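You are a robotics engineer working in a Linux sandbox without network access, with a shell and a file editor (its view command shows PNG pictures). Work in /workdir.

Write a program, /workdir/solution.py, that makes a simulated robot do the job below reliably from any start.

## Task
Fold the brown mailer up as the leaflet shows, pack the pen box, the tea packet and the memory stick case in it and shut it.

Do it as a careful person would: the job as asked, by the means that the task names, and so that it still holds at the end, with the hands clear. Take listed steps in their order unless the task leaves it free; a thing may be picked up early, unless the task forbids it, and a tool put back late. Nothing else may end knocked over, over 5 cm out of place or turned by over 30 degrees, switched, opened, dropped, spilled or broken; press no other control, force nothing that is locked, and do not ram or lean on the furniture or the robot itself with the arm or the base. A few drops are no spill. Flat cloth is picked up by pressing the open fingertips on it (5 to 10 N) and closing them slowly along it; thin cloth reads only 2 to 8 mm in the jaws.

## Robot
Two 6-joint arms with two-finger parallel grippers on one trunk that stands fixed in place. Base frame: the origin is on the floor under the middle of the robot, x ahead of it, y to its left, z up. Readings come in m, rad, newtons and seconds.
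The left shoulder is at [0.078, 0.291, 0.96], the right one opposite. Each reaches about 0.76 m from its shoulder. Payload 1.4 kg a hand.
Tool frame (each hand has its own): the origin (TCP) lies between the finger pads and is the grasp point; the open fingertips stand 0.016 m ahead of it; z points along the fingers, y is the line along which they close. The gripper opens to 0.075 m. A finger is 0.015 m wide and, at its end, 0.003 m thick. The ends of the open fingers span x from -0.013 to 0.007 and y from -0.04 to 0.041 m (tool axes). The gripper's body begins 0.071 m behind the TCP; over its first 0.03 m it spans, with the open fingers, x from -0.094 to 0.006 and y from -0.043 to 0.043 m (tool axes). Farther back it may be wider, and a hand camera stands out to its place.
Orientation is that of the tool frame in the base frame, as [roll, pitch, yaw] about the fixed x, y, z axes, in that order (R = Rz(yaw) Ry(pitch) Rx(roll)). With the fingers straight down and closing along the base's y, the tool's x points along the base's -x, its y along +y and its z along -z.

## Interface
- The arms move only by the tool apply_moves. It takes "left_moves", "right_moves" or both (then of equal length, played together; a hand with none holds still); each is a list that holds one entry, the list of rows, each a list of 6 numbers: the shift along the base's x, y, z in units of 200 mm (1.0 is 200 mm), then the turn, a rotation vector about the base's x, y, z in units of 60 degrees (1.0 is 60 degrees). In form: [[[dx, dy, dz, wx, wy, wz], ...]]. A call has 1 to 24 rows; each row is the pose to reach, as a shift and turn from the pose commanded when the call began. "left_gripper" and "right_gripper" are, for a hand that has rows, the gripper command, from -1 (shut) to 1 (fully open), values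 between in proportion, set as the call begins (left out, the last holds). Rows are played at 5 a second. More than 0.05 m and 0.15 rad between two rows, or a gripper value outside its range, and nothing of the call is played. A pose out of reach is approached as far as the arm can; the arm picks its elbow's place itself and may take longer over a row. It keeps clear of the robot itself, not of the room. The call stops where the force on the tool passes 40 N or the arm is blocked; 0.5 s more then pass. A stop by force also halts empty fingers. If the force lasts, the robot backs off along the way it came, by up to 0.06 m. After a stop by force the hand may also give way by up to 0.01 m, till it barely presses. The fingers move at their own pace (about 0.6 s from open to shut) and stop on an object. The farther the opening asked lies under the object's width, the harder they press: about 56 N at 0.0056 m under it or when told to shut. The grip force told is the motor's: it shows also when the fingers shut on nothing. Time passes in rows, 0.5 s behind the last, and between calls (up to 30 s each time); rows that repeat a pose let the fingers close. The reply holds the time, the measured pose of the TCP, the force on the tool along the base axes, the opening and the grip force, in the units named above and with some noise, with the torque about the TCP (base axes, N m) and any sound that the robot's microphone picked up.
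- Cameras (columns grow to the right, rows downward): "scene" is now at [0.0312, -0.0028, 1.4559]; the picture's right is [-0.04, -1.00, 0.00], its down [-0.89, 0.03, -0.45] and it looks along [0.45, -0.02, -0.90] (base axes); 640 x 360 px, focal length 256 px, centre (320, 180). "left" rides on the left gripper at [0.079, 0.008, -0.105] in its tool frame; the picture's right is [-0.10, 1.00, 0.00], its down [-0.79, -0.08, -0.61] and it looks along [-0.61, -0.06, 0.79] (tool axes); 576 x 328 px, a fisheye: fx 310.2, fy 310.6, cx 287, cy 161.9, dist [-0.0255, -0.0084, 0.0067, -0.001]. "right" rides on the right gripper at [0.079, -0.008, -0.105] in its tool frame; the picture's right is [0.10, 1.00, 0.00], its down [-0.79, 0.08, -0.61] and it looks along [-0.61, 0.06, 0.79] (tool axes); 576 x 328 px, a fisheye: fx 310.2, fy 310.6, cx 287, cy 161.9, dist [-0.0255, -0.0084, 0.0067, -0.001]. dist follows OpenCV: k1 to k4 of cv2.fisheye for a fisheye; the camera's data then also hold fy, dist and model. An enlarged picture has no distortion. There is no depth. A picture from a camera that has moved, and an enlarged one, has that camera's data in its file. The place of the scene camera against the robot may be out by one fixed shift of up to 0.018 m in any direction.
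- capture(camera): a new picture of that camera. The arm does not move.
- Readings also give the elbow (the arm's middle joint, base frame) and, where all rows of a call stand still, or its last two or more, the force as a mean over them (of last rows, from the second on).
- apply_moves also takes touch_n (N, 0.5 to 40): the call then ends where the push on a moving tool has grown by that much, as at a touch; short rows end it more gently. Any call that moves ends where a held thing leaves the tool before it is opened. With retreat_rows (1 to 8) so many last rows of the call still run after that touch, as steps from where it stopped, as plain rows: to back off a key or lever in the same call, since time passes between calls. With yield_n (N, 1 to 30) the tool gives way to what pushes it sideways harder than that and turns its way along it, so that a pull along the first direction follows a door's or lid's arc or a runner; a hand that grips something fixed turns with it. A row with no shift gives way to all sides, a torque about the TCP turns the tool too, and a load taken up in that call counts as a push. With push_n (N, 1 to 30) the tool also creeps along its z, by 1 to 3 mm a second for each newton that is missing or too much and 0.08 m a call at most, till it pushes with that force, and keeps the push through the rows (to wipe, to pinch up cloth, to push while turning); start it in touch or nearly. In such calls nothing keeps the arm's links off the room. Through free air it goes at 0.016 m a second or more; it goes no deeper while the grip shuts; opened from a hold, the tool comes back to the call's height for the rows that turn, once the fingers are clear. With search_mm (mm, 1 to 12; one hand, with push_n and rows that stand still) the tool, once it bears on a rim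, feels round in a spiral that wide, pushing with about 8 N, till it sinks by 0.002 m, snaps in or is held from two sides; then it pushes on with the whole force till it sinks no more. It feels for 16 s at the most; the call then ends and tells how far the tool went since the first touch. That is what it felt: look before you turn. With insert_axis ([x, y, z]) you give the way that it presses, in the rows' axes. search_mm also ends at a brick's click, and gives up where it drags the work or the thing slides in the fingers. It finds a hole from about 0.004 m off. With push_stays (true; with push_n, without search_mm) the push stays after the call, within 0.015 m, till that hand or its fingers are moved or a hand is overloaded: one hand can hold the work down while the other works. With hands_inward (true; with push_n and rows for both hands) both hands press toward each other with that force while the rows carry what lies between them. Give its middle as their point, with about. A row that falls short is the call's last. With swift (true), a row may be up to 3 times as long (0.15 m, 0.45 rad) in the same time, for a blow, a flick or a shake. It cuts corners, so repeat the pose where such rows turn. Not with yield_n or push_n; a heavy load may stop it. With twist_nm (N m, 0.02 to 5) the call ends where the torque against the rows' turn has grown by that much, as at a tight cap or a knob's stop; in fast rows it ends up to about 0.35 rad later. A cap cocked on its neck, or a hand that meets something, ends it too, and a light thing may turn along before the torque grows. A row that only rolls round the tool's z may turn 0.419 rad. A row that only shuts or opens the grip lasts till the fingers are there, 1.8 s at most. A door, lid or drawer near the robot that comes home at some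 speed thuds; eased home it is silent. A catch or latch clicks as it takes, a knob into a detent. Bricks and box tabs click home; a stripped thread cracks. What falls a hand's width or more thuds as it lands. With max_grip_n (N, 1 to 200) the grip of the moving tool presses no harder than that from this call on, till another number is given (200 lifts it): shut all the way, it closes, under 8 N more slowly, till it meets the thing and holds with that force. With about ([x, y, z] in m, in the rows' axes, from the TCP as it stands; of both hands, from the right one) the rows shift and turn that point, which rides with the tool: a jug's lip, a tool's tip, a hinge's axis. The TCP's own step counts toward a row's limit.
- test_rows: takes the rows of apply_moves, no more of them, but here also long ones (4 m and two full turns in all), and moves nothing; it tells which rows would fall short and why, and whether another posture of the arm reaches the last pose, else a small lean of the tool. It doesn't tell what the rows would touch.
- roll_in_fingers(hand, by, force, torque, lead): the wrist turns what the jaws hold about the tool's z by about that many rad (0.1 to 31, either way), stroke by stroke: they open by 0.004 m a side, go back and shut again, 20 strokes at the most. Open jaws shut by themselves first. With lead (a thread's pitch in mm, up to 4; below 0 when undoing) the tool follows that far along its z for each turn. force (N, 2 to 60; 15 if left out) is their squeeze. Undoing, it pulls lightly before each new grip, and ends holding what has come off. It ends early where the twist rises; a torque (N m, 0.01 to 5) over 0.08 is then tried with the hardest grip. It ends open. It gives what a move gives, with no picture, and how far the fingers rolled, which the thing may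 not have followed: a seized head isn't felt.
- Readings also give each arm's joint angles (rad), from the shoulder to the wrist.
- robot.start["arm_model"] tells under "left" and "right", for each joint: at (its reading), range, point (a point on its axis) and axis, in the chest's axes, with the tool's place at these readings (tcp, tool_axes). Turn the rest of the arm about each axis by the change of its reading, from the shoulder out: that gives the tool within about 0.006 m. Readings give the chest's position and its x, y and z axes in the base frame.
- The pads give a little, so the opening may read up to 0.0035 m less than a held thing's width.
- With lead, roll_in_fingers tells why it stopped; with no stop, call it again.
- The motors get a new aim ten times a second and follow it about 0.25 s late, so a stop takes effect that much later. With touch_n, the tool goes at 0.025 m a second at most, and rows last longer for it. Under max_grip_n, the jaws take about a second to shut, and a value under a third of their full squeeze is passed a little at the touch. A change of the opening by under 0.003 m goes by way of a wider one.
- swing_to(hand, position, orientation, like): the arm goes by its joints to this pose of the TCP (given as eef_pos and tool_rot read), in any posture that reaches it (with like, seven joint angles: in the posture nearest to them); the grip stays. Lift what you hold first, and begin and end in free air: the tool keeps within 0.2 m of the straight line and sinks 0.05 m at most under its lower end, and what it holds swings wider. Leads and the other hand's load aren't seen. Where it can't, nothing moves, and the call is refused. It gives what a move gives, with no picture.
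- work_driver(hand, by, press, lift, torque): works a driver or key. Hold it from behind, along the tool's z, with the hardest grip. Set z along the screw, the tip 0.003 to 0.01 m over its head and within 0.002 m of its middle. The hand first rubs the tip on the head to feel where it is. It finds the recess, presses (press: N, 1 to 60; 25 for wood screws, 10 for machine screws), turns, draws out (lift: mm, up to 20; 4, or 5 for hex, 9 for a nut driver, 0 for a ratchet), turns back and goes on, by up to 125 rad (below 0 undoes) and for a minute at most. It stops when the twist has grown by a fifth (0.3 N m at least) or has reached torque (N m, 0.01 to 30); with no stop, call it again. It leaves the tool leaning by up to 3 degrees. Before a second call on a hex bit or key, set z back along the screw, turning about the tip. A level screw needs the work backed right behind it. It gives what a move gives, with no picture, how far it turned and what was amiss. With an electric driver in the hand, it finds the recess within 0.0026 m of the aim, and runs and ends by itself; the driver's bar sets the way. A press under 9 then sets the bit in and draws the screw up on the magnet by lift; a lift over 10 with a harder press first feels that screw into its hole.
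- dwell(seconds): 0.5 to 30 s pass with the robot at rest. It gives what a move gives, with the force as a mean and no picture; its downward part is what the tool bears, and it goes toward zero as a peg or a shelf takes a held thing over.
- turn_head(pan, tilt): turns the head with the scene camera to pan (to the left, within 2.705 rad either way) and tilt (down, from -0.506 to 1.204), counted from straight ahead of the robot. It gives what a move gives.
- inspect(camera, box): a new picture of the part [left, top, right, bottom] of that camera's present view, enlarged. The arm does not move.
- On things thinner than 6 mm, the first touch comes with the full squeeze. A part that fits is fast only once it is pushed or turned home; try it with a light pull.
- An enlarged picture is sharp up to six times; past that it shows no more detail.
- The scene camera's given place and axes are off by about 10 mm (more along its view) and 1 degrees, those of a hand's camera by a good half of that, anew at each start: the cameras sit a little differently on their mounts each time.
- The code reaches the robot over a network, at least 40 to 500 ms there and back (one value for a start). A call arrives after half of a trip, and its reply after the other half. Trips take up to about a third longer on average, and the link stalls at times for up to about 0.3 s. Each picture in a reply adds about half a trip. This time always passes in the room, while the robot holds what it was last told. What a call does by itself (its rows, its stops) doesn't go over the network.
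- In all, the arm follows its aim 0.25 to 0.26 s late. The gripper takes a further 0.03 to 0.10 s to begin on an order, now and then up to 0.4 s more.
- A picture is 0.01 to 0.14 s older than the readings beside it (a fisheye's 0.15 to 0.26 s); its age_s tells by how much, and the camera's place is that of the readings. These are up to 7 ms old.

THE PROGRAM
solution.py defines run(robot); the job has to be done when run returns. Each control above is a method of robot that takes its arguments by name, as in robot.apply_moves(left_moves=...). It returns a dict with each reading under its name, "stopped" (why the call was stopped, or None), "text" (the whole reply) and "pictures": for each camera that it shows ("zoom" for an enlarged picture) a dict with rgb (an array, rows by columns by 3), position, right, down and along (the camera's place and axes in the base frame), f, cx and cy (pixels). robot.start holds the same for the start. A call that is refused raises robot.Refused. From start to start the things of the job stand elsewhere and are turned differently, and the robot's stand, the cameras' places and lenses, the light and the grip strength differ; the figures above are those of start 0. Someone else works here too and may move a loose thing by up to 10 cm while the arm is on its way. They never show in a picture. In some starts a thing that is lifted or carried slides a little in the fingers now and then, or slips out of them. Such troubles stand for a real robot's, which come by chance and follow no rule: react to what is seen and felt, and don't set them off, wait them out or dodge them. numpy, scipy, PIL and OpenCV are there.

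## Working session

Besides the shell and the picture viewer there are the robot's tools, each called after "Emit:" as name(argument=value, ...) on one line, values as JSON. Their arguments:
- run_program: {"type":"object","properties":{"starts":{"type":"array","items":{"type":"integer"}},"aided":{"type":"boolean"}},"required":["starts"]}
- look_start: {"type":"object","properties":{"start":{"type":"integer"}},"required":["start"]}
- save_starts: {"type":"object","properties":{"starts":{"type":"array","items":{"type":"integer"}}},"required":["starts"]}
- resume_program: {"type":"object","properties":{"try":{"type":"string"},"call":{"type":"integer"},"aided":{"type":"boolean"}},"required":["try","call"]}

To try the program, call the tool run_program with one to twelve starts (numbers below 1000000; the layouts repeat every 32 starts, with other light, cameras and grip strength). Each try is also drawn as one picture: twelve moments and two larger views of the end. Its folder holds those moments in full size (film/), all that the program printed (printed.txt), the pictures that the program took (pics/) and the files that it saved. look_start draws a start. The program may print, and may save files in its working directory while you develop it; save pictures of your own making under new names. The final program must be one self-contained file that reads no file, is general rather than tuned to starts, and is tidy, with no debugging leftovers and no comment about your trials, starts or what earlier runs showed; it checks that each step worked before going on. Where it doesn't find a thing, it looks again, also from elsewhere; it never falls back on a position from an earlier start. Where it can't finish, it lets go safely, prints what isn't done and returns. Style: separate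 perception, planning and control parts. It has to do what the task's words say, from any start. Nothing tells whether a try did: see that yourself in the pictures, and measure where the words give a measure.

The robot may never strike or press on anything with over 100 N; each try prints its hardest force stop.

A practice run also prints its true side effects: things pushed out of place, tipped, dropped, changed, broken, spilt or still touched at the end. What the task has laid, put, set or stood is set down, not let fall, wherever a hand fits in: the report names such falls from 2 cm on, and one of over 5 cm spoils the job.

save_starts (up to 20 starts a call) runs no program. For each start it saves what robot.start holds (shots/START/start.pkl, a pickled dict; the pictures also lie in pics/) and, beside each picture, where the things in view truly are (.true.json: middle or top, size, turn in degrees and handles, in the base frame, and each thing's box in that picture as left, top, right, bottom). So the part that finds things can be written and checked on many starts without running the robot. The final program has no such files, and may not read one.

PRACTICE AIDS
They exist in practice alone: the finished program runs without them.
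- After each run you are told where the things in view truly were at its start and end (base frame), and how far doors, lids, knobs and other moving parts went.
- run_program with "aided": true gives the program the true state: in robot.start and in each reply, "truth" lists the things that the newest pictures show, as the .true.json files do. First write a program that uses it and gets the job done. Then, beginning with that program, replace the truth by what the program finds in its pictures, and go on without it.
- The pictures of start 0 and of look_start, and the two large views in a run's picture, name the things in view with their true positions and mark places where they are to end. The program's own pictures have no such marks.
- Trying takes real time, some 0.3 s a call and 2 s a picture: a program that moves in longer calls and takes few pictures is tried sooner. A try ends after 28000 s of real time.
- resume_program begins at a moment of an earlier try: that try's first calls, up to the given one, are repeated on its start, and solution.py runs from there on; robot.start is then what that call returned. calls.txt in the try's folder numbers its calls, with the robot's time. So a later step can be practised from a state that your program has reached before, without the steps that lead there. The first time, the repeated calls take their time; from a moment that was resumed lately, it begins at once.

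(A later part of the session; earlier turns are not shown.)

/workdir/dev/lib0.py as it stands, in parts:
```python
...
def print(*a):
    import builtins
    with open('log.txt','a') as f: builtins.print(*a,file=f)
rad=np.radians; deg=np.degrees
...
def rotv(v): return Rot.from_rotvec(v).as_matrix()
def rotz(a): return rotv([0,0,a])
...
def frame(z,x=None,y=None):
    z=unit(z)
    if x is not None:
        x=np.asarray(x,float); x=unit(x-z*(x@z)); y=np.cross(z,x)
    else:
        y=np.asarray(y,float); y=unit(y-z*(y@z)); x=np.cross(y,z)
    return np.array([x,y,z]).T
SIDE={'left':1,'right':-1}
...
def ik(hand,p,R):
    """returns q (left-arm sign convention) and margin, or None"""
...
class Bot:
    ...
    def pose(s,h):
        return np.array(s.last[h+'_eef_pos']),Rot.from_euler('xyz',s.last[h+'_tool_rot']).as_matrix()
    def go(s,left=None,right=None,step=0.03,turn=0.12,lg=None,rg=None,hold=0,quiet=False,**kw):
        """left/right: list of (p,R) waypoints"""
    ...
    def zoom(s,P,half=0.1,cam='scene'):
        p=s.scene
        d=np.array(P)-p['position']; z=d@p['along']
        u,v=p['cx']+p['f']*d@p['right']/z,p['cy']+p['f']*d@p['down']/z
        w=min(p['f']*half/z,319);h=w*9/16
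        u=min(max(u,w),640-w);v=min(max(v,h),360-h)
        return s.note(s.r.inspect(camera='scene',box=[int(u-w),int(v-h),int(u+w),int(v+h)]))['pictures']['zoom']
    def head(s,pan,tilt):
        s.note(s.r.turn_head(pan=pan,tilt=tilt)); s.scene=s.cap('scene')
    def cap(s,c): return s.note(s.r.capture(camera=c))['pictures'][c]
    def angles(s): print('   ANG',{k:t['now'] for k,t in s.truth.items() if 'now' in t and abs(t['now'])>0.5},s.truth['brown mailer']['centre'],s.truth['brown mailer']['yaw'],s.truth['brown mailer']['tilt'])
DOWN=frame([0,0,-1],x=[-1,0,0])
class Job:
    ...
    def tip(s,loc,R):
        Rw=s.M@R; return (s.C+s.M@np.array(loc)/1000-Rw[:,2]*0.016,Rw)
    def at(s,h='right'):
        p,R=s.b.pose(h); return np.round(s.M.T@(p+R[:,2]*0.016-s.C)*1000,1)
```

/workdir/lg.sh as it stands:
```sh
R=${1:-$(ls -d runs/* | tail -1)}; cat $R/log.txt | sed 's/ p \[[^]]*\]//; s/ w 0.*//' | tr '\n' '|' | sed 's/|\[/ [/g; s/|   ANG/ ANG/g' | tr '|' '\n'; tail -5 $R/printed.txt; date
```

```bash
cd /workdir; sh lg.sh | tail -n +14
```

```text
  17.2 l err [ 2.9 -8.9  9.5] [-1.8 -0.9 -0. ] F [-2.5, -0.2, 4.3]
  18.1 l err [-6.5  0.2 -6. ] [-0.   1.2  0.1] F [-0.6, 0.2, -1.5]
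  19.5 l err [-2.1 -0.4 -0.7] [-0.3 -0.2 -0.3] F [-4.2, 0.0, 0.6]
  20.6 l err [ 0.6 -1.9 16.1] [-0.6 -0.  -0. ] F [-2.4, 1.4, 7.0]
  !! ["right hand out of reach, approached as far as the arm can: row 16 (row 16: the arm would meet the robot's body; short by 0.015 m and 0.105 rad)"]
  24.6 r err [0. 0. 0.] [0. 0. 0.] F [-0.5, 0.0, -0.4]
  !! ["right hand out of reach, approached as far as the arm can: row 1 (row 1: the arm would meet the robot's body; short by 0.023 m and 0.035 rad)"]
  25.5 r err [0. 0. 0.] [0. 0. 0.] F [-0.1, -0.1, 1.2]
  !! ["right hand out of reach, approached as far as the arm can: row 1 (row 1: the arm would meet the robot's body; short by 0.005 m and 0.0 rad)"]
  26.4 r err [0. 0. 0.] [0. 0. 0.] F [0.1, -1.0, 0.1] ANG {} [0.389, 0.071, 0.741] -78.0 0
  !! ["right hand out of reach, approached as far as the arm can: row 1 (row 1: the arm would meet the robot's body; short by 0.011 m and 0.017 rad)"]
  27.6 r err [0. 0. 0.] [0. 0. 0.] F [-0.1, -0.1, 0.5] [  60.9 -150.8   49.9] ANG {} [0.389, 0.071, 0.741] -78.0 0
  !! ["right hand out of reach, approached as far as the arm can: row 1 (row 1: the arm would meet the robot's body; short by 0.022 m and 0.035 rad)"]
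  28.9 r err [0. 0. 0.] [0. 0. 0.] F [0.4, -0.1, 0.9] [  60.9 -150.8   49.9] ANG {} [0.389, 0.071, 0.741] -78.0 0
  !! ["right hand out of reach, approached as far as the arm can: row 1 (row 1: the arm would meet the robot's body; short by 0.011 m and 0.017 rad)"]
  30.1 r err [0. 0. 0.] [0. 0. 0.] F [0.1, 0.4, 1.2] [  60.9 -150.8   49.9] ANG {} [0.389, 0.071, 0.741] -78.0 0
  !! ["right hand out of reach, approached as far as the arm can: row 1 (row 1: the arm would meet the robot's body; short by 0.021 m and 0.035 rad)"]
  31.3 r err [0. 0. 0.] [0. 0. 0.] F [-0.3, 0.1, 0.0] [  60.9 -150.8   49.9] ANG {} [0.389, 0.071, 0.741] -78.0 0
  !! ["right hand out of reach, approached as far as the arm can: row 1 (row 1: the arm would meet the robot's body; short by 0.011 m and 0.017 rad)"]
  32.5 r err [0. 0. 0.] [0. 0. 0.] F [0.2, 0.1, 0.6] [  60.9 -150.8   49.9] ANG {} [0.389, 0.071, 0.741] -78.0 0
  !! ["right hand out of reach, approached as far as the arm can: row 1 (row 1: the arm would meet the robot's body; short by 0.029 m and 0.052 rad)"]
  33.8 r err [0. 0. 0.] [0. 0. 0.] F [-0.4, 0.0, 0.5] [  60.9 -150.9   49.9] ANG {} [0.389, 0.071, 0.741] -78.0 0
  !! ["right hand out of reach, approached as far as the arm can: row 1 (row 1: the arm would meet the robot's body; short by 0.011 m and 0.017 rad)"]
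  35.0 r err [0. 0. 0.] [0. 0. 0.] F [1.1, -0.6, 0.7] [  60.9 -150.9   49.8] ANG {} [0.389, 0.071, 0.741] -78.0 0
  37.4 r err [13.2  3.8 22.2] [ 0.6 -5.6 -1.1] F [-5.4, -4.6, 15.3] [  49.3 -106.9    8. ] ANG {} [0.389, 0.071, 0.742] -78.0 0
  !! ["right hand out of reach, approached as far as the arm can: row 1 (row 1: the arm would meet the robot's body; short by 0.004 m and 0.035 rad)"]
  38.6 r err [0. 0. 0.] [0. 0. 0.] F [-5.2, -3.9, 14.8] [  49.7 -106.5    8.1] ANG {} [0.389, 0.071, 0.742] -78.0 0
  !! ["right hand out of reach, approached as far as the arm can: row 7 (row 7: the arm would meet the robot's body; short by 0.012 m and 0.0 rad)"]
  41.1 r err [0. 0. 0.] [0. 0. 0.] F [-6.3, -4.7, 15.3] [  52.2 -108.1    7.8] ANG {} [0.389, 0.071, 0.742] -78.0 0
  !! ["right hand out of reach, approached as far as the arm can: row 1 (row 1: the arm would meet the robot's body; short by 0.01 m and 0.017 rad)"]
  42.3 r err [0. 0. 0.] [0. 0. 0.] F [-5.6, -4.5, 13.8] [  52.2 -108.1    7.8] ANG {} [0.389, 0.071, 0.742] -78.0 0
  45.3 r err [-3.   1.9  0. ] [0.1 0.8 0.7] F [-6.0, -6.1, 14.0] [  47.4 -109.     8.3] ANG {} [0.39, 0.071, 0.742] -78.0 0
  50.5 r err [-10.5   0.3 -15.8] [-0.   3.9  1.3] F [-1.1, -1.0, 1.0] [ 47.1 -47.8  33.7] ANG {} [0.39, 0.071, 0.741] -78.0 0
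  53.2 r err [-10.1   2.1 -14.7] [-0.1  4.2  1.6] F [1.1, 0.1, 0.1] [  45.5 -105.6   18.1] ANG {} [0.39, 0.071, 0.741] -78.0 0
  58.5 r err [-12.7  -1.9 -16.4] [-0.4  4.2  1.2] F [-1.4, -1.0, 1.2] [ 48.9 -27.8  17.6] ANG {} [0.39, 0.071, 0.741] -78.0 0
  61.1 r err [ -9.5  -0.  -18.6] [-0.6  4.4  1.5] F [2.3, 2.4, -2.0] [ 47.8 -83.2  30.1] ANG {} [0.39, 0.071, 0.741] -78.0 0
  66.2 r err [-10.8   3.6  -5.9] [0.2 3.1 1.4] F [-3.1, -2.9, 5.5] [ 43.8 -13.6   8.2] ANG {} [0.39, 0.071, 0.741] -78.0 0
  68.8 r err [ -9.1   0.8 -18.7] [-0.1  4.1  1.5] F [0.0, -0.7, -1.1] [ 46.9 -59.9  33.5] ANG {} [0.39, 0.071, 0.741] -78.0 0 ANG {} [0.39, 0.071, 0.741] -78.0 0 ANG {} [0.39, 0.071, 0.741] -78.0 0
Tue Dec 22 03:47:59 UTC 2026
```

```bash
cd /workdir; sed -n 24,36p runs/013_start30/calls.txt; cat > dev/e6.py <<'E'
def run(robot):
    b=Bot(robot); b.cap('left')
    b.cmd['left']=(b.cmd['left'][0]-[0,0,0.017],b.cmd['left'][1])
    j=Job(b); tip=j.tip
    RR=frame([-0.2,0.15,-1],x=[1,0,0])
    b.go(right=tip([50,-145,40],RR))
    r=b.go(right=tip([50,-140,-18],RR))
    def P(a,r=48):
        d=max(0,1-a/100)*22
        return tip([50,-54-r*np.cos(rad(a)),(r+20*max(0,1-a/100))*np.sin(rad(a))-d],RR)
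    r=b.go(right=P(0),step=0.005); b.cap('right'); b.angles()
    if r['stopped']: return
    lo=0
    for top in (10,20,30,45,60,90,120,150,175):
        b.go(right=[P(a) for a in range(lo,top+1,5)],step=0.012); print(j.at())
        b.cap('right'); b.angles()
        if top==20 and b.truth['front wall']['now']<3: return
        lo=max(0,top-60)
        b.go(right=[P(a) for a in range(top,lo-1,-10)]+([tip([50,-132,-22],RR)] if lo==0 else [])); print(j.at())
        b.cap('right'); b.angles()
    for i in range(2):
        robot.dwell(seconds=15); b.cap('right'); b.angles(); 
E
cat dev/lib0.py dev/e6.py > solution.py; grep -n " 20.6 s" runs/013_start30/calls.txt
```

```text
24 24.6 s apply_moves
25 25.5 s apply_moves
26 26.4 s apply_moves
27 26.6 s capture
28 27.6 s apply_moves
29 27.8 s capture
30 28.9 s apply_moves
31 29.1 s capture
32 30.1 s apply_moves
33 30.3 s capture
34 31.3 s apply_moves
35 31.5 s capture
36 32.5 s apply_moves
23:23 20.6 s apply_moves
```

Emit:
resume_program(try="013_start30", call=23, aided=true)

```text
start 30: the program ran to its end; ended at 115 s after 45 calls; force stops 0; side effects: mailer is still touched; picture: runs/014_start30/film.png
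truly, at the start (base frame, m): brown mailer middle [0.469, 0.092, 0.741], turned -84.0 degrees; pen box middle [0.346, -0.172, 0.748], turned 79.0 degrees; brown mailer inside top [0.473, 0.092, 0.743], turned -84.0 degrees; tea packet middle [0.452, -0.287, 0.748], turned -84.0 degrees; memory stick case middle [0.668, -0.32, 0.748], turned 172.0 degrees; brown mailer front wall middle [0.38, 0.083, 0.741], turned to 0.0 degrees (shut 90.0, open 0.0); brown mailer left front ear middle [0.37, 0.199, 0.741], turned to -0.0 degrees (shut 90.0, open 0.0); brown mailer right inner wall middle [0.489, -0.116, 0.741], turned to 0.0 degrees (shut 90.0, open 0.0); brown mailer right front ear middle [0.392, -0.033, 0.741], turned to -0.0 degrees (shut 90.0, open 0.0); brown mailer right wall top middle [0.485, -0.078, 0.741], turned to 0.0 degrees (shut 90.0, open 0.0); brown mailer right outer wall middle [0.481, -0.039, 0.741], turned to -0.0 degrees (shut 90.0, open 0.0); brown mailer left outer wall middle [0.456, 0.223, 0.741], turned to -0.0 degrees (shut 90.0, open 0.0); brown mailer left wall top middle [0.452, 0.261, 0.741], turned to 0.0 degrees (shut 90.0, open 0.0); brown mailer left inner wall middle [0.448, 0.299, 0.741], turned to 0.0 degrees (shut 90.0, open 0.0); brown mailer back wall middle [0.558, 0.1, 0.741], turned to -0.0 degrees (shut 90.0, open 0.0); brown mailer left back ear middle [0.545, 0.216, 0.741], turned to 0.0 degrees (shut 90.0, open 0.0)
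truly, at the end (base frame, m): brown mailer middle [0.398, 0.068, 0.741], turned -74.0 degrees; pen box middle [0.342, -0.174, 0.748], turned 82.0 degrees; brown mailer inside top [0.402, 0.069, 0.743], turned -74.0 degrees; memory stick case middle [0.668, -0.32, 0.748], turned 172.0 degrees; brown mailer back wall middle [0.484, 0.092, 0.741], turned to 0.0 degrees (shut 90.0, open 0.0); brown mailer front wall middle [0.312, 0.044, 0.741], turned to -0.0 degrees (shut 90.0, open 0.0); brown mailer right front ear middle [0.344, -0.068, 0.742], turned to 0.1 degrees (shut 90.0, open 0.0); brown mailer right outer wall middle [0.433, -0.059, 0.741], turned to 0.0 degrees (shut 90.0, open 0.0); brown mailer left back ear middle [0.451, 0.204, 0.742], turned to 0.0 degrees (shut 90.0, open 0.0); brown mailer left outer wall middle [0.362, 0.195, 0.742], turned to 0.0 degrees (shut 90.0, open 0.0); brown mailer lid middle [0.569, 0.116, 0.741], turned to -0.0 degrees (shut 90.0, open 0.0); brown mailer right wall top middle [0.444, -0.096, 0.742], turned to -0.0 degrees (shut 90.0, open 0.0); brown mailer right back ear middle [0.514, -0.02, 0.742], turned to 0.0 degrees (shut 90.0, open 0.0); brown mailer left wall top middle [0.352, 0.232, 0.742], turned to -0.0 degrees (shut 90.0, open 0.0); brown mailer left front ear middle [0.282, 0.156, 0.742], turned to 0.0 degrees (shut 90.0, open 0.0); brown mailer left lid wing middle [0.538, 0.222, 0.742], turned to 0.0 degrees (shut 90.0, open 0.0)
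truly, parts that move: brown mailer front wall turns from 90 (shut) to 0 (open) degrees: 0 at the start, -0.1 to 4.6 on the way, -0 at the end; brown mailer left front ear turns from 90 (shut) to 0 (open) degrees: -0 at the start, -0 to -0 on the way, 0 at the end; brown mailer right inner wall turns from 90 (shut) to 0 (open) degrees: 0 at the start, 0 to 0 on the way, -0 at the end; brown mailer right front ear turns from 90 (shut) to 0 (open) degrees: -0 at the start, -0 to 0.1 on the way, 0.1 at the end; brown mailer right wall top turns from 90 (shut) to 0 (open) degrees: 0 at the start, 0 to 0 on the way, -0 at the end; brown mailer right outer wall turns from 90 (shut) to 0 (open) degrees: -0 at the start, -0 to 0.3 on the way, 0 at the end; brown mailer left outer wall turns from 90 (shut) to 0 (open) degrees: -0 at the start, -0 to -0 on the way, 0 at the end; brown mailer left wall top turns from 90 (shut) to 0 (open) degrees: 0 at the start, 0 to 0 on the way, -0 at the end
```

```bash
cd /workdir; sh lg.sh | cut -c1-170
```

```text
  24.6 r err [0.7 1.4 2.5] [ 0.2 -0.1 -0.7] F [-0.9, -1.6, 0.9]
  25.8 r err [0.5 2.9 3.5] [ 0.3 -0.3 -0.1] F [-0.4, 0.8, 0.7]
  28.2 r err [-18.8  -4.7   1.8] [-1.1  3.7  0.2] F [-6.4, -3.2, 6.1] ANG {} [0.39, 0.071, 0.742] -78.0 0
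  29.8 r err [-16.1  -6.6  -8.5] [-1.6  3.3  0.2] F [-2.4, -0.9, -2.0] [  53.3 -119.4  -17. ] ANG {'front wall': 0.9} [0.391, 0.07, 0.741] -77.0 0
  31.5 r err [ 0.4 -0.3 -1.7] [-0.3  0.5  0.1] F [1.6, 2.3, -1.5] [  50.4 -131.9  -23.8] ANG {} [0.392, 0.07, 0.741] -77.0 0
  33.9 r err [-13.4  -6.2  -8.5] [-1.6  2.6  0.5] F [-2.5, -0.1, -2.0] [  53.5 -114.3   -4.4] ANG {'back wall': 1.1, 'front wall': 4.6} [0.394, 0.069, 0.743] -76.0 1
  35.7 r err [-0.1 -2.2 -2.8] [-0.5  0.5  0.1] F [1.2, 2.1, -2.0] [  52.2 -132.8  -24.9] ANG {} [0.395, 0.069, 0.741] -76.0 0
  38.6 r err [-13.7  -5.4  -8. ] [-1.6  2.5  0.5] F [-1.5, -0.6, -1.0] [  52.7 -110.9    7.4] ANG {'front wall': 1.0} [0.396, 0.069, 0.741] -75.0 0
  40.6 r err [-1.  -2.6 -3. ] [-0.7  0.6  0.2] F [0.3, 1.6, -0.9] [  52.5 -133.8  -25.1] ANG {} [0.397, 0.069, 0.741] -75.0 0
  44.0 r err [-3.7  1.  -3.2] [0.2 0.6 0.2] F [0.5, -0.3, -0.2] [ 48.1 -91.6  26.4] ANG {'front wall': 0.7} [0.398, 0.068, 0.741] -74.0 0
  46.5 r err [29.4  9.2 28.8] [ 1.2 -6.9 -1. ] F [1.5, -3.5, 15.8] [ 47.3 -99.5   7.2] ANG {} [0.398, 0.068, 0.741] -74.0 0
  50.5 r err [-1.6 -1.3 -2.3] [-0.6 -0.1  0. ] F [-1.3, -0.2, -1.4] [ 51.1 -79.8  37.3] ANG {} [0.398, 0.068, 0.741] -74.0 0
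  53.2 r err [30.4  8.7 29. ] [ 1.1 -6.8 -1.2] F [1.8, -2.2, 14.8] [ 48.  -98.6   7.4] ANG {} [0.398, 0.068, 0.741] -74.0 0
  58.5 r err [-0.6  0.9  0.2] [-0.1 -0.4  0. ] F [-2.3, -2.1, 0.7] [ 49.1 -54.3  48. ] ANG {} [0.398, 0.068, 0.741] -74.0 0
  60.9 r err [1.  1.3 3.3] [ 0.3 -0.2  0.2] F [1.3, -0.3, 1.1] [ 48.9 -94.3  18.9] ANG {} [0.398, 0.068, 0.741] -74.0 0
  65.7 r err [-0.7  0.7  1.4] [-0.1 -0.3  0.1] F [-1.0, -0.8, 0.4] [ 49.2 -30.5  43. ] ANG {} [0.398, 0.068, 0.741] -74.0 0
  68.2 r err [-0.4  0.7 -1.4] [-0.3  0.3  0.2] F [0.1, -0.2, 0.2] [ 49.2 -78.3  38.3] ANG {} [0.398, 0.068, 0.741] -74.0 0
  73.0 r err [-2.3 -0.7  1.8] [-0.5 -0.1  0.1] F [-1.4, -1.3, 0.5] [ 50.3 -14.8  25.8] ANG {} [0.398, 0.068, 0.741] -74.0 0
  75.5 r err [ 0.9  0.3 -1.6] [-0.3  0.3  0.2] F [1.2, 0.7, -0.3] [ 50.  -53.2  46.2] ANG {} [0.398, 0.068, 0.741] -74.0 0
  80.1 r err [-2.4 -0.2  3.8] [-0.3 -0.2  0. ] F [-1.6, -1.6, 0.1] [49.8 -8.6  8. ] ANG {} [0.398, 0.068, 0.741] -74.0 0
  82.5 r err [ 0.3  0.3 -1.8] [-0.2  0.1  0.1] F [2.5, 1.8, -0.3] [ 49.8 -33.4  41.7] ANG {} [0.398, 0.068, 0.741] -74.0 0 ANG {} [0.398, 0.068, 0.741] -74.0 0 ANG {} [0.
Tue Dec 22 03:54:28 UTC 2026
```

```bash
cd /workdir; cat > dev/e7.py <<'E'
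def run(robot):
    b=Bot(robot)
    b.go(left=(np.array([0.25,0.58,0.95]),rotz(0.9)@DOWN),right=(np.array([0.25,-0.58,0.95]),rotz(-0.9)@DOWN))
    b.head(0.25,1.1)
    j=Job(b)
    for x,y in ((0,60),(-130,-70),(130,-70),(-130,20),(130,20),(0,-70),(-80,130),(80,130),(-80,230),(80,230)):
        b.zoom(j.C+j.M@np.array([x,y,0])/1000,0.4 if y==60 else 0.14)
        print(x,y,[k for k in b.truth])
    print(json.dumps(b.truth))
E
cat dev/lib0.py dev/e7.py > solution.py
```

```text
(no output)
```

Emit:
run_program(starts=[19], aided=true)

```text
start 19: the program ran to its end; ended at 7 s after 13 calls; force stops 0; side effects: none; picture: runs/015_start19/film.png
truly, at the start (base frame, m): brown mailer middle [0.366, 0.151, 0.741], turned -89.0 degrees; pen box middle [0.415, -0.329, 0.748], turned 0.0 degrees; brown mailer inside top [0.37, 0.151, 0.743], turned -89.0 degrees; tea packet middle [0.43, -0.2, 0.748], turned -90.0 degrees; memory stick case middle [0.564, -0.228, 0.748], turned -103.0 degrees; brown mailer right front ear middle [0.279, 0.033, 0.741], turned to -0.0 degrees (shut 90.0, open 0.0); brown mailer front wall middle [0.277, 0.15, 0.741], turned to -0.0 degrees (shut 90.0, open 0.0); brown mailer right outer wall middle [0.367, 0.019, 0.741], turned to -0.0 degrees (shut 90.0, open 0.0); brown mailer right wall top middle [0.367, -0.02, 0.741], turned to 0.0 degrees (shut 90.0, open 0.0); brown mailer right inner wall middle [0.368, -0.058, 0.741], turned to 0.0 degrees (shut 90.0, open 0.0); brown mailer right back ear middle [0.455, 0.035, 0.741], turned to 0.0 degrees (shut 90.0, open 0.0); brown mailer left front ear middle [0.277, 0.266, 0.741], turned to -0.0 degrees (shut 90.0, open 0.0); brown mailer back wall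 middle [0.456, 0.151, 0.741], turned to -0.0 degrees (shut 90.0, open 0.0); brown mailer left outer wall middle [0.365, 0.282, 0.741], turned to -0.0 degrees (shut 90.0, open 0.0); brown mailer right lid wing middle [0.544, 0.041, 0.741], turned to 0.0 degrees (shut 90.0, open 0.0); brown mailer left wall top middle [0.364, 0.321, 0.741], turned to 0.0 degrees (shut 90.0, open 0.0)
truly, at the end (base frame, m): brown mailer middle [0.366, 0.151, 0.741], turned -89.0 degrees; pen box middle [0.415, -0.329, 0.748], turned 0.0 degrees; brown mailer inside top [0.37, 0.151, 0.743], turned -89.0 degrees; tea packet middle [0.43, -0.2, 0.748], turned -90.0 degrees; memory stick case middle [0.564, -0.228, 0.748], turned -103.0 degrees; red t-shirt middle [0.48, 0.628, 0.77]; brown mailer left inner wall middle [0.364, 0.359, 0.741], turned to 0.0 degrees (shut 90.0, open 0.0); brown mailer left wall top middle [0.364, 0.321, 0.741], turned to 0.0 degrees (shut 90.0, open 0.0); brown mailer left front ear middle [0.277, 0.266, 0.741], turned to -0.0 degrees (shut 90.0, open 0.0); brown mailer left outer wall middle [0.365, 0.282, 0.741], turned to -0.0 degrees (shut 90.0, open 0.0); brown mailer left back ear middle [0.453, 0.268, 0.741], turned to 0.0 degrees (shut 90.0, open 0.0)
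truly, parts that move: brown mailer right front ear turns from 90 (shut) to 0 (open) degrees: -0 at the start, -0 to -0 on the way, -0 at the end; brown mailer front wall turns from 90 (shut) to 0 (open) degrees: -0 at the start, -0 to -0 on the way, -0 at the end; brown mailer right outer wall turns from 90 (shut) to 0 (open) degrees: -0 at the start, -0 to -0 on the way, -0 at the end; brown mailer right wall top turns from 90 (shut) to 0 (open) degrees: 0 at the start, 0 to 0 on the way, 0 at the end; brown mailer right inner wall turns from 90 (shut) to 0 (open) degrees: 0 at the start, 0 to 0 on the way, 0 at the end; brown mailer right back ear turns from 90 (shut) to 0 (open) degrees: 0 at the start, 0 to 0 on the way, 0 at the end; brown mailer left front ear turns from 90 (shut) to 0 (open) degrees: -0 at the start, -0 to -0 on the way, -0 at the end; brown mailer back wall turns from 90 (shut) to 0 (open) degrees: -0 at the start, -0 to -0 on the way, -0 at the end
```

```bash
cd /workdir; R=$(ls -d runs/* | tail -1); tail -1 $R/log.txt | python3 -c "
import json,sys
T=json.loads(sys.stdin.read())
for k in T:
    if 'tuck' in k or 'lid' in k or 'flap' in k or k=='brown mailer' or 'inner' in k: print(T[k])
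print(list(T))"
cat > dev/rect.py <<'E'
import sys,json,glob,numpy as np,cv2
from PIL import Image,ImageDraw
R=sys.argv[1]
C=np.array([0.366,0.151,0.743]);a=np.radians(-89);M=np.array([[np.cos(a),-np.sin(a),0],[np.sin(a),np.cos(a),0],[0,0,1]])
S=3
xs=np.arange(-270*S,270*S)/S;ys=np.arange(320*S,-150*S,-1)/S
X,Y=np.meshgrid(xs,ys);P=C+np.stack([X,Y,0*X],-1)@M.T/1000
out=np.zeros(X.shape+(3,),np.uint8)
for f in sorted(glob.glob(R+'/pics/*zoom.png')):
    c=json.load(open(f[:-3]+'json'));im=np.array(Image.open(f).convert('RGB'))
    d=P-c['position'];z=d@c['along'];u=c['cx']+c['f']*(d@c['right'])/z-.5;v=c['cy']+c['f']*(d@c['down'])/z-.5
    w=cv2.remap(im,u.astype('f4'),v.astype('f4'),cv2.INTER_CUBIC);ok=(u>2)&(u<637)&(v>2)&(v<357)
    out[ok]=w[ok]
Image.fromarray(np.clip(out*1.6,0,255).astype('u1')).save('v/a.png')
E
python3 dev/rect.py $R
```

```text
{'name': 'brown mailer', 'centre': [0.366, 0.151, 0.741], 'size': [0.191, 0.108, 0.003], 'yaw': -89.0, 'tilt': 0, 'foot_top_z': [0.74, 0.743]}
{'name': 'brown mailer right inner wall', 'centre': [0.368, -0.058, 0.741], 'handles': [[0.368, -0.085, 0.741]], 'moves': 'turns', 'axis': [-1.0, -0.01, 0.0], 'pivot': [0.367, -0.023, 0.741], 'now': 0.0, 'shut_open': [90.0, 0.0]}
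{'name': 'brown mailer right lid wing', 'centre': [0.544, 0.041, 0.741], 'handles': [[0.554, 0.014, 0.741]], 'moves': 'turns', 'axis': [-1.0, -0.01, 0.0], 'pivot': [0.542, 0.068, 0.741], 'now': 0.0, 'shut_open': [90.0, 0.0]}
{'name': 'brown mailer left inner wall', 'centre': [0.364, 0.359, 0.741], 'handles': [[0.364, 0.386, 0.741]], 'moves': 'turns', 'axis': [1.0, 0.01, 0.0], 'pivot': [0.364, 0.324, 0.741], 'now': 0.0, 'shut_open': [90.0, 0.0]}
['brown mailer', 'pen box', 'inside', 'tea packet', 'memory stick case', 'right front ear', 'front wall', 'right outer wall', 'right wall top', 'right inner wall', 'right back ear', 'left front ear', 'back wall', 'left outer wall', 'right lid wing', 'left wall top', 'red t-shirt', 'left inner wall', 'left back ear']
```

View /workdir/v/a.png

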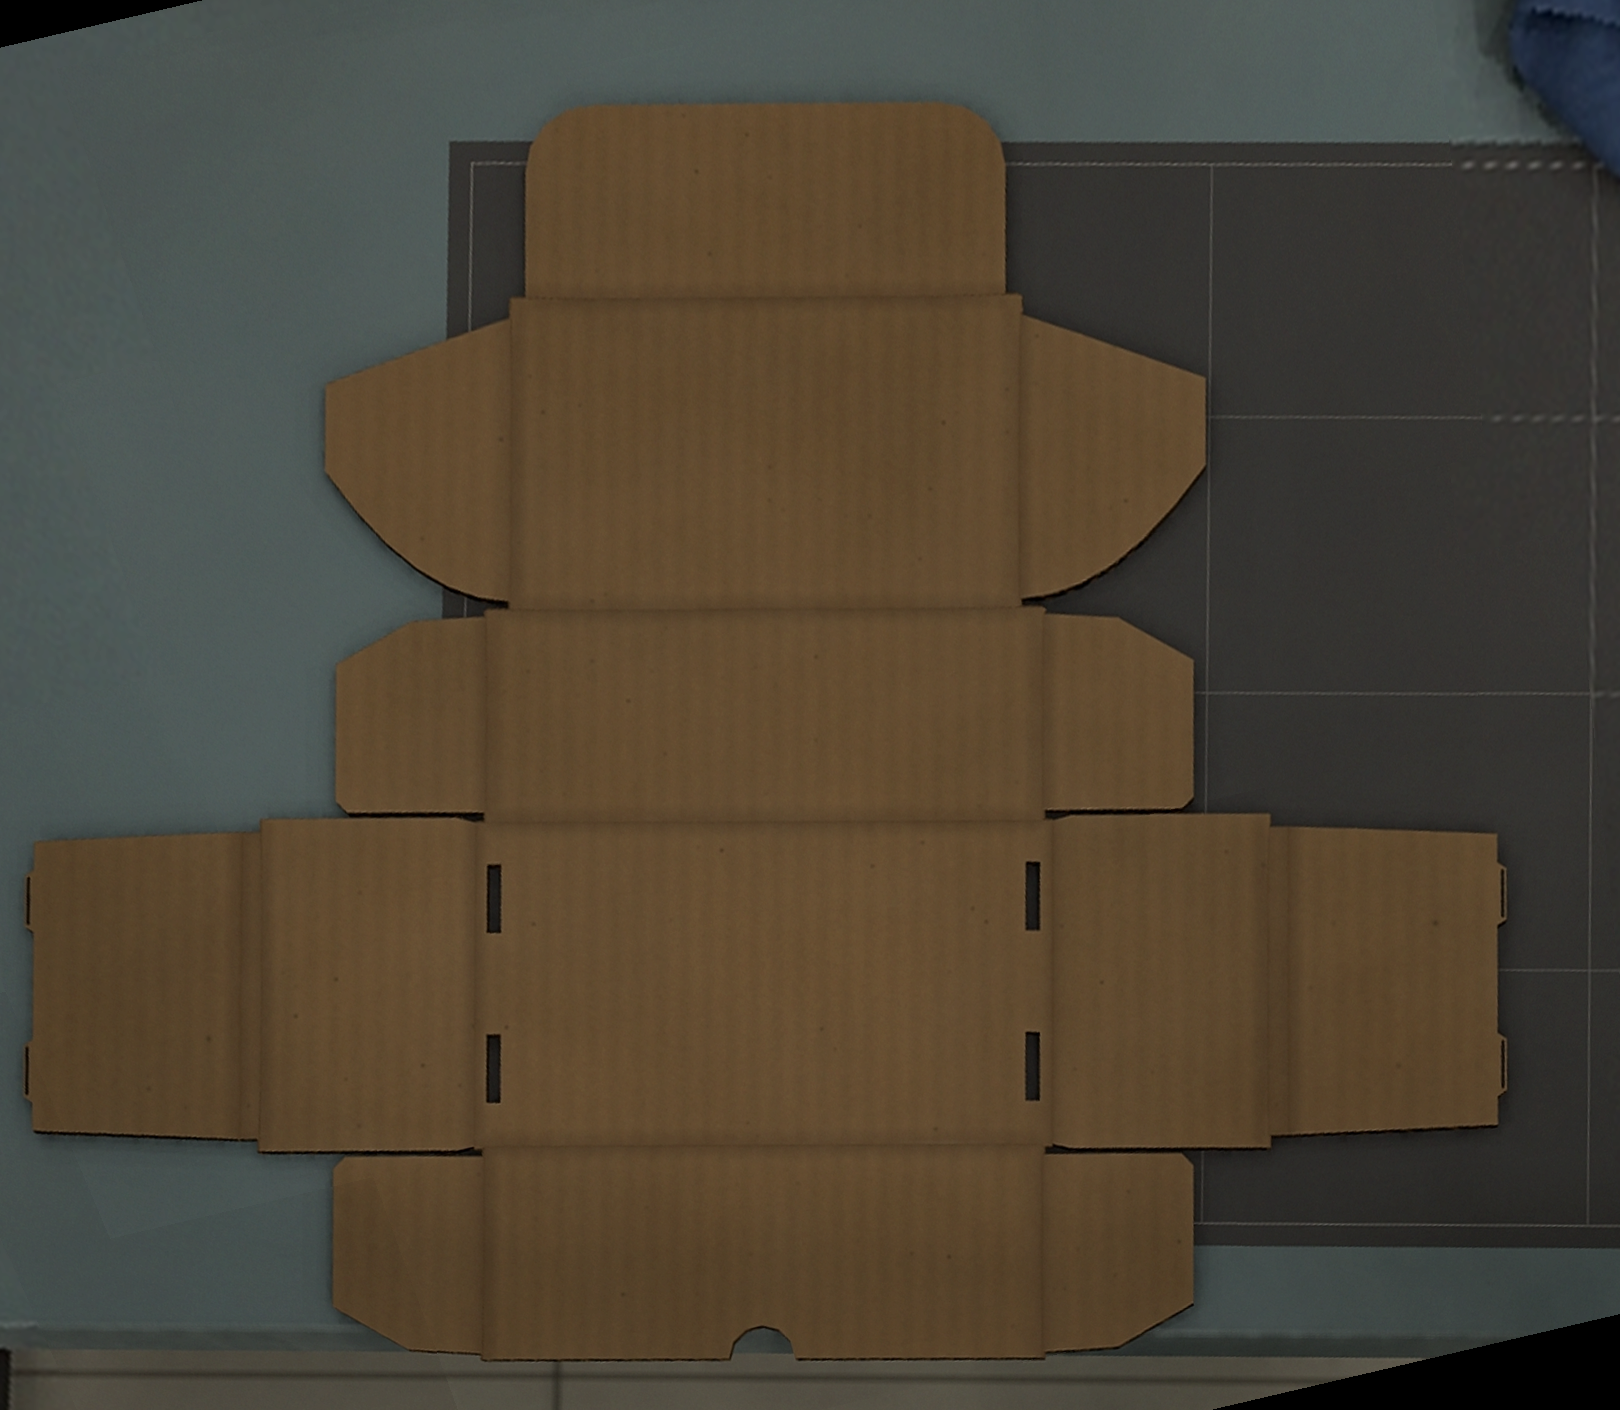

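```bash
cd /workdir; cat >> dev/lib0.py <<'E'
def chain(hand,q):
    """joint points, axes (base frame; left-arm sign convention as ik), tcp, R"""
    s=SIDE[hand]
    P=np.array([[0.06,0.3*s,0.92],[0.08,0.3*s,0.96],[0.08,0.3*s,1.224],[0.325,0.3*s,1.284],[0.325,0.3*s,1.21],[0.325,0.3*s,1.21]])
    A=np.array([[0,0,-s],[0,1,0],[0,1,0],[0,1,0],[1,0,0],[0,0,s]],float)
    q0=np.array([0,0,np.pi/2,np.pi/2,np.pi/2,0])
    R=np.eye(3);t=np.zeros(3);pts=[];ax=[]
    for p,w,d in zip(P,A,q-q0):
        pts.append(R@p+t);ax.append(R@w); r=rotv(w*d); t=R@(p-r@p)+t; R=R@r
    return np.array(pts),np.array(ax),R@np.array([0.281,0.3*s,1.0436])+t,R@DOWN
def qread(hand,r):
    q=np.array(r[hand+'_joint angles'])[[0,1,3,4,5,6]]
    if hand=='right': q[4]=np.pi-q[4]
    return q
E
cat > dev/fitk.py <<'E'
exec(open('dev/lib0.py').read()); del print
import glob
X=[];Y=[];E=[]
for f in sorted(glob.glob('runs/*/rec.pkl')):
    if any(k in f for k in ('013','014','012')): continue
    for cmd,r in pickle.load(open(f,'rb')):
        if r['stopped'] or any('reach' in k for k in r): break
        for h in SIDE:
            q=qread(h,r); qc,m=ik(h,*cmd[h])
            if qc is None: continue
            P,A,t,R=chain(h,q)
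            E.append(t-r[h+'_eef_pos'])
            J=np.vstack([np.cross(A,t-P).T,A.T])
            tau=J.T@np.r_[r[h+'_ft_force'],r[h+'_wrist_torque']]
            X.append(q-qc);Y.append(tau)
X=np.array(X);Y=np.array(Y);print(len(X),np.abs(E).max(0))
for i in range(6):
    k,c=np.polyfit(X[:,i],Y[:,i],1); print(i,k,c,np.std(Y[:,i]-k*X[:,i]-c),np.percentile(X[:,i],[0,10,50,90,100]))
E
python3 dev/fitk.py
```

```text
182 [0.0007 0.0007 0.0007]
0 61.86832612921852 -0.1664174182148254 0.30062936815247576 [-0.0242 -0.0128 -0.003   0.0036  0.0131]
1 68.77047245809861 0.08457126510185976 0.4766539171693358 [-0.0508 -0.0439 -0.0221  0.0069  0.0175]
2 70.20292596327954 -0.052625912694036756 0.4897985756724688 [-0.031  -0.0158 -0.0055  0.0095  0.0162]
3 14.131232772923477 0.0464520850638562 0.3167600110139002 [-0.0586 -0.0069  0.038   0.0505  0.0745]
4 16.105937895565567 -0.010013632160139207 0.12972589765944298 [-0.0369 -0.0254 -0.0111  0.0031  0.0234]
5 11.117868570725634 0.007127358670662059 0.056726701371195204 [-0.022  -0.016   0.004   0.0099  0.0099]
```

```bash
cd /workdir; cat >> dev/lib0.py <<'E'
KQ=np.array([72,72,72,12,12,10.])
def loaded(hand,pose,F,point=(0,0,0.016)):
    p,R=pose; q,m=ik(hand,p,R)
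    P,A,t,Rf=chain(hand,q); c=t+Rf@np.array(point)
    dq=np.cross(A,c-P)@np.asarray(F,float)/KQ
    P,A,t2,R2=chain(hand,q+dq)
    return p+t2-t,R2@Rf.T@R
E
cat > dev/e8.py <<'E'
def run(robot):
    b=Bot(robot); j=Job(b); tip=j.tip; M=j.M
    RL=frame([0.5,0,-1],x=[0,-1,0])
    b.go(left=tip([-10,-80,40],RL),lg=-1,rg=-1)
    b.go(left=loaded('left',tip([-10,-80,6],RL),[0,0,-12]))
    tests=[('flat-15',frame([0.27,0,-1],x=[0,-1,0]),0,0),('flat0 turn',frame([0,0,-1],x=[0,-1,0]),1,0),('slope',frame([-0.3,0,-1],x=[1,0,0]),0,7)]
    for name,R0,k,dx in tests:
        print('TEST',name,ik('right',*tip([150,-80,0],R0))[1])
        x=149+dx
        b.go(right=tip([x,-85,50],R0),quiet=True)
        b.go(right=tip([x,-85,5],R0),quiet=True)
        b.go(right=loaded('right',tip([x,-85,0],R0),[0,0,-4])); z0=j.at()[2]; print(j.at())
        b.go(right=loaded('right',tip([x-8,-85,z0],R0),M@[-5,0,-1]),step=0.003); x0=j.at()[0]; print(j.at())
        L=x0-92.5
        def P(a,ft=1.0):
            c,s=np.cos(rad(a)),np.sin(rad(a))
            return loaded('right',tip([92.5+L*c,-85,z0+L*s],rotv([0,-rad(min(a,25))*k,0])@R0),M@(-5*np.array([c,0,s])+ft*np.array([-s,0,c])))
        prev=0
        for a in (5,10,20,30,40,55,70,90):
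            b.go(right=[P(t) for t in np.linspace(prev,a,4)[1:]],step=0.003); print(j.at()); prev=a
            b.cap('right'); now=b.truth['right front ear']['now']; print('   ANG',a,now)
            if now<a-12: break
        p,R=b.cmd['right']
        b.go(right=[(b.pose('right')[0]+M@[0.02,0,0.0],R),tip([160,-85,60],R0)],step=0.004,quiet=True)
        b.cap('right'); b.angles()
        if b.truth['right front ear']['now']>3: break
E
cat dev/lib0.py dev/e8.py > solution.py
```

```text
(no output)
```

Emit:
run_program(starts=[9], aided=true)

```text
start 9: the program ran to its end; ended at 26 s after 22 calls; force stops 0; side effects: mailer front is still touched; picture: runs/016_start9/film.png
truly, at the start (base frame, m): brown mailer middle [0.386, 0.118, 0.741], turned -95.0 degrees; pen box middle [0.492, -0.293, 0.748], turned -81.0 degrees; brown mailer inside top [0.39, 0.118, 0.743], turned -95.0 degrees; tea packet middle [0.329, -0.28, 0.748], turned 95.0 degrees; memory stick case middle [0.601, -0.323, 0.748], turned 50.0 degrees; brown mailer right front ear middle [0.288, 0.01, 0.741], turned to -0.0 degrees (shut 90.0, open 0.0); brown mailer front wall middle [0.297, 0.126, 0.741], turned to 0.0 degrees (shut 90.0, open 0.0); brown mailer right inner wall middle [0.368, -0.089, 0.741], turned to 0.0 degrees (shut 90.0, open 0.0); brown mailer right outer wall middle [0.375, -0.013, 0.741], turned to -0.0 degrees (shut 90.0, open 0.0); brown mailer right wall top middle [0.372, -0.051, 0.741], turned to 0.0 degrees (shut 90.0, open 0.0); brown mailer right back ear middle [0.464, -0.005, 0.741], turned to 0.0 degrees (shut 90.0, open 0.0); brown mailer left front ear middle [0.308, 0.242, 0.741], turned to -0.0 degrees (shut 90.0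, open 0.0); brown mailer back wall middle [0.475, 0.111, 0.741], turned to -0.0 degrees (shut 90.0, open 0.0); brown mailer left outer wall middle [0.397, 0.249, 0.741], turned to -0.0 degrees (shut 90.0, open 0.0); brown mailer left wall top middle [0.4, 0.288, 0.741], turned to 0.0 degrees (shut 90.0, open 0.0); brown mailer left back ear middle [0.483, 0.227, 0.741], turned to 0.0 degrees (shut 90.0, open 0.0)
truly, at the end (base frame, m): brown mailer middle [0.386, 0.118, 0.742], turned -95.0 degrees; pen box middle [0.492, -0.293, 0.748], turned -81.0 degrees; brown mailer inside top [0.39, 0.118, 0.743], turned -95.0 degrees; tea packet middle [0.329, -0.28, 0.748], turned 95.0 degrees; memory stick case middle [0.601, -0.323, 0.748], turned 50.0 degrees; brown mailer front wall middle [0.297, 0.126, 0.741], turned to 0.0 degrees (shut 90.0, open 0.0); brown mailer right front ear middle [0.289, 0.012, 0.752], turned to 25.6 degrees (shut 90.0, open 0.0); brown mailer left front ear middle [0.308, 0.242, 0.742], turned to 0.0 degrees (shut 90.0, open 0.0); brown mailer right wall top middle [0.372, -0.051, 0.742], turned to -0.0 degrees (shut 90.0, open 0.0); brown mailer right outer wall middle [0.375, -0.013, 0.742], turned to 0.0 degrees (shut 90.0, open 0.0); brown mailer right inner wall middle [0.368, -0.089, 0.742], turned to -0.0 degrees (shut 90.0, open 0.0); brown mailer left outer wall middle [0.397, 0.249, 0.742], turned to 0.0 degrees (shut 90.0, open 0.0); brown mailer left wall top middle [0.4, 0.288, 0.742], turned to -0.0 degrees (shut 90.0, open 0.0); brown mailer back wall middle [0.475, 0.111, 0.742], turned to -0.0 degrees (shut 90.0, open 0.0); brown mailer right back ear middle [0.464, -0.005, 0.742], turned to -0.0 degrees (shut 90.0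, open 0.0); brown mailer left back ear middle [0.483, 0.227, 0.742], turned to -0.0 degrees (shut 90.0, open 0.0)
truly, parts that move: brown mailer right front ear turns from 90 (shut) to 0 (open) degrees: -0 at the start, -0 to 56 on the way, 25.6 at the end; brown mailer front wall turns from 90 (shut) to 0 (open) degrees: 0 at the start, 0 to 0 on the way, 0 at the end; brown mailer right inner wall turns from 90 (shut) to 0 (open) degrees: 0 at the start, 0 to 0 on the way, -0 at the end; brown mailer right outer wall turns from 90 (shut) to 0 (open) degrees: -0 at the start, -0 to -0 on the way, 0 at the end; brown mailer right wall top turns from 90 (shut) to 0 (open) degrees: 0 at the start, 0 to 0 on the way, -0 at the end; brown mailer right back ear turns from 90 (shut) to 0 (open) degrees: 0 at the start, 0 to 0 on the way, -0 at the end; brown mailer left front ear turns from 90 (shut) to 0 (open) degrees: -0 at the start, -0 to -0 on the way, 0 at the end; brown mailer back wall turns from 90 (shut) to 0 (open) degrees: -0 at the start, -0 to -0 on the way, -0 at the end
```

```bash
cd /workdir; sh lg.sh | cut -c1-170
```

```text
   2.2 l err [ 0.4 -0.8  1.3] [ 0.3 -0.3  0.2] F [-1.3, 0.3, 0.9]
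   2.2 r err [0.1 0.  0. ] [0. 0. 0.] F [-0.7, 0.3, -0.2]
   3.2 l err [ 2.6 -8.6 19.9] [-2.4  0.2  0.4] F [-1.3, 3.6, 15.7]
TEST flat-15 0.5541256078865708
   7.7 r err [ 2.5  2.2 13. ] [ 0.6 -0.   0.1] F [0.9, 0.0, 7.8] [146.9 -82.5   3.4]
  11.3 r err [ -8.2 -33.1   0.4] [-7.   2.3  0.8] F [-0.9, -6.2, 1.8] [141.6 -83.6   4.4]
  12.9 r err [ -7.6 -33.1  -5.4] [-7.1  2.2  0.8] F [0.4, -4.6, -0.4] [141.6 -83.2   6.7] ANG 5 2.0
  14.3 r err [ -7.6 -33.1  -5.7] [-7.2  2.4  0.8] F [-0.1, -5.2, 0.3] [141.1 -83.3   9.5] ANG 10 5.4
  15.7 r err [ -7.4 -33.8  -5.4] [-7.2  2.4  0.8] F [-0.1, -5.3, 0.1] [140.3 -83.3  15.7] ANG 20 12.4
  17.1 r err [ -7.  -32.5  -1.5] [-6.8  2.4  0.9] F [-2.0, -6.8, 0.0] [136.9 -83.5  24.7] ANG 30 23.8
  18.5 r err [ -6.2 -31.7   0.7] [-6.3  2.2  0.8] F [0.6, -2.9, 0.4] [133.6 -83.4  31.3] ANG 40 32.1
  19.9 r err [ -4.9 -28.2   5.9] [-5.6  1.7  1.2] F [-1.7, -6.2, 2.2] [126.  -83.4  41.3] ANG 55 47.1
  21.3 r err [ -3.8 -26.9   8.2] [-5.1  1.4  1.3] F [-1.1, -4.8, 3.6] [120.3 -83.5  46.2] ANG 70 56.0 ANG {'right front ear': 25.6} [0.386, 0.118, 0.742] -95.0 0
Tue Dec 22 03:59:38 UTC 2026
```

```bash
cd /workdir; cat > dev/e9.py <<'E'
def run(robot):
    b=Bot(robot); b.cap('right'); j=Job(b); tip=j.tip; M=j.M
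    R0=frame([-0.7,0,-1],x=[0,-1,0])
    b.go(right=tip([165,-90,50],R0),quiet=True)
    b.go(right=tip([150,-90,6],R0),quiet=True)
    def P(a,r=36):
        c,s=np.cos(rad(a)),np.sin(rad(a))
        return tip([92.5+r*c+4*s,-90,max(4,2+r*s-4*c)],R0)
    lo=10
    for top in (45,60,75,90,110,130,150,170,185,185):
        b.go(right=[P(a) for a in np.linspace(lo,top,8)],step=0.012); print(j.at())
        b.cap('right'); a1=b.truth['right front ear']['now']
        lo=max(10,top-85)
        b.go(right=[P(a) for a in np.linspace(top,lo,6)],quiet=True)
        b.cap('right'); print('   ANG',top,a1,b.truth['right front ear']['now'])
    for i in range(3):
        robot.dwell(seconds=20); b.cap('right'); b.angles()
E
cat dev/lib0.py dev/e9.py > solution.py
```

```text
(no output)
```

Emit:
resume_program(try="016_start9", call=22, aided=true)

```text
start 9: the program ran to its end; ended at 136 s after 49 calls; force stops 0; side effects: mailer front is still touched; mailer right front ear is still touched; picture: runs/017_start9/film.png
truly, at the start (base frame, m): brown mailer middle [0.386, 0.118, 0.741], turned -95.0 degrees; pen box middle [0.492, -0.293, 0.748], turned -81.0 degrees; brown mailer inside top [0.39, 0.118, 0.743], turned -95.0 degrees; tea packet middle [0.329, -0.28, 0.748], turned 95.0 degrees; memory stick case middle [0.601, -0.323, 0.748], turned 50.0 degrees; brown mailer right front ear middle [0.288, 0.01, 0.741], turned to -0.0 degrees (shut 90.0, open 0.0); brown mailer front wall middle [0.297, 0.126, 0.741], turned to 0.0 degrees (shut 90.0, open 0.0); brown mailer right inner wall middle [0.368, -0.089, 0.741], turned to 0.0 degrees (shut 90.0, open 0.0); brown mailer right outer wall middle [0.375, -0.013, 0.741], turned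 to -0.0 degrees (shut 90.0, open 0.0); brown mailer right wall top middle [0.372, -0.051, 0.741], turned to 0.0 degrees (shut 90.0, open 0.0); brown mailer right back ear middle [0.464, -0.005, 0.741], turned to 0.0 degrees (shut 90.0, open 0.0); brown mailer left front ear middle [0.308, 0.242, 0.741], turned to -0.0 degrees (shut 90.0, open 0.0); brown mailer back wall middle [0.475, 0.111, 0.741], turned to -0.0 degrees (shut 90.0, open 0.0); brown mailer left outer wall middle [0.397, 0.249, 0.741], turned to -0.0 degrees (shut 90.0, open 0.0); brown mailer left wall top middle [0.4, 0.288, 0.741], turned to 0.0 degrees (shut 90.0, open 0.0); brown mailer left back ear middle [0.483, 0.227, 0.741], turned to 0.0 degrees (shut 90.0, open 0.0)
truly, at the end (base frame, m): brown mailer middle [0.386, 0.118, 0.742], turned -95.0 degrees; pen box middle [0.492, -0.293, 0.748], turned -81.0 degrees; brown mailer inside top [0.39, 0.118, 0.743], turned -95.0 degrees; tea packet middle [0.329, -0.28, 0.748], turned 95.0 degrees; memory stick case middle [0.601, -0.323, 0.748], turned 50.0 degrees; brown mailer right front ear middle [0.29, 0.035, 0.765], turned to 92.5 degrees (shut 90.0, open 0.0); brown mailer front wall middle [0.297, 0.126, 0.741], turned to 0.0 degrees (shut 90.0, open 0.0); brown mailer left front ear middle [0.308, 0.242, 0.742], turned to 0.0 degrees (shut 90.0, open 0.0); brown mailer right outer wall middle [0.375, -0.013, 0.742], turned to 0.0 degrees (shut 90.0, open 0.0); brown mailer right wall top middle [0.372, -0.052, 0.742], turned to -0.0 degrees (shut 90.0, open 0.0); brown mailer left outer wall middle [0.397, 0.249, 0.742], turned to 0.0 degrees (shut 90.0, open 0.0); brown mailer right inner wall middle [0.368, -0.09, 0.742], turned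 to -0.0 degrees (shut 90.0, open 0.0); brown mailer left wall top middle [0.4, 0.288, 0.742], turned to -0.0 degrees (shut 90.0, open 0.0); brown mailer back wall middle [0.475, 0.111, 0.742], turned to -0.0 degrees (shut 90.0, open 0.0); brown mailer right back ear middle [0.464, -0.005, 0.742], turned to -0.0 degrees (shut 90.0, open 0.0); brown mailer left back ear middle [0.483, 0.227, 0.742], turned to -0.0 degrees (shut 90.0, open 0.0)
truly, parts that move: brown mailer right front ear turns from 90 (shut) to 0 (open) degrees: -0 at the start, -0 to 165.1 on the way, 92.5 at the end; brown mailer front wall turns from 90 (shut) to 0 (open) degrees: 0 at the start, 0 to 0 on the way, 0 at the end; brown mailer right inner wall turns from 90 (shut) to 0 (open) degrees: 0 at the start, 0 to 0 on the way, -0 at the end; brown mailer right outer wall turns from 90 (shut) to 0 (open) degrees: -0 at the start, -0 to -0 on the way, 0 at the end; brown mailer right wall top turns from 90 (shut) to 0 (open) degrees: 0 at the start, 0 to 0 on the way, -0 at the end; brown mailer right back ear turns from 90 (shut) to 0 (open) degrees: 0 at the start, 0 to 0 on the way, -0 at the end; brown mailer left front ear turns from 90 (shut) to 0 (open) degrees: -0 at the start, -0 to -0 on the way, 0 at the end; brown mailer back wall turns from 90 (shut) to 0 (open) degrees: -0 at the start, -0 to -0 on the way, -0 at the end
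```

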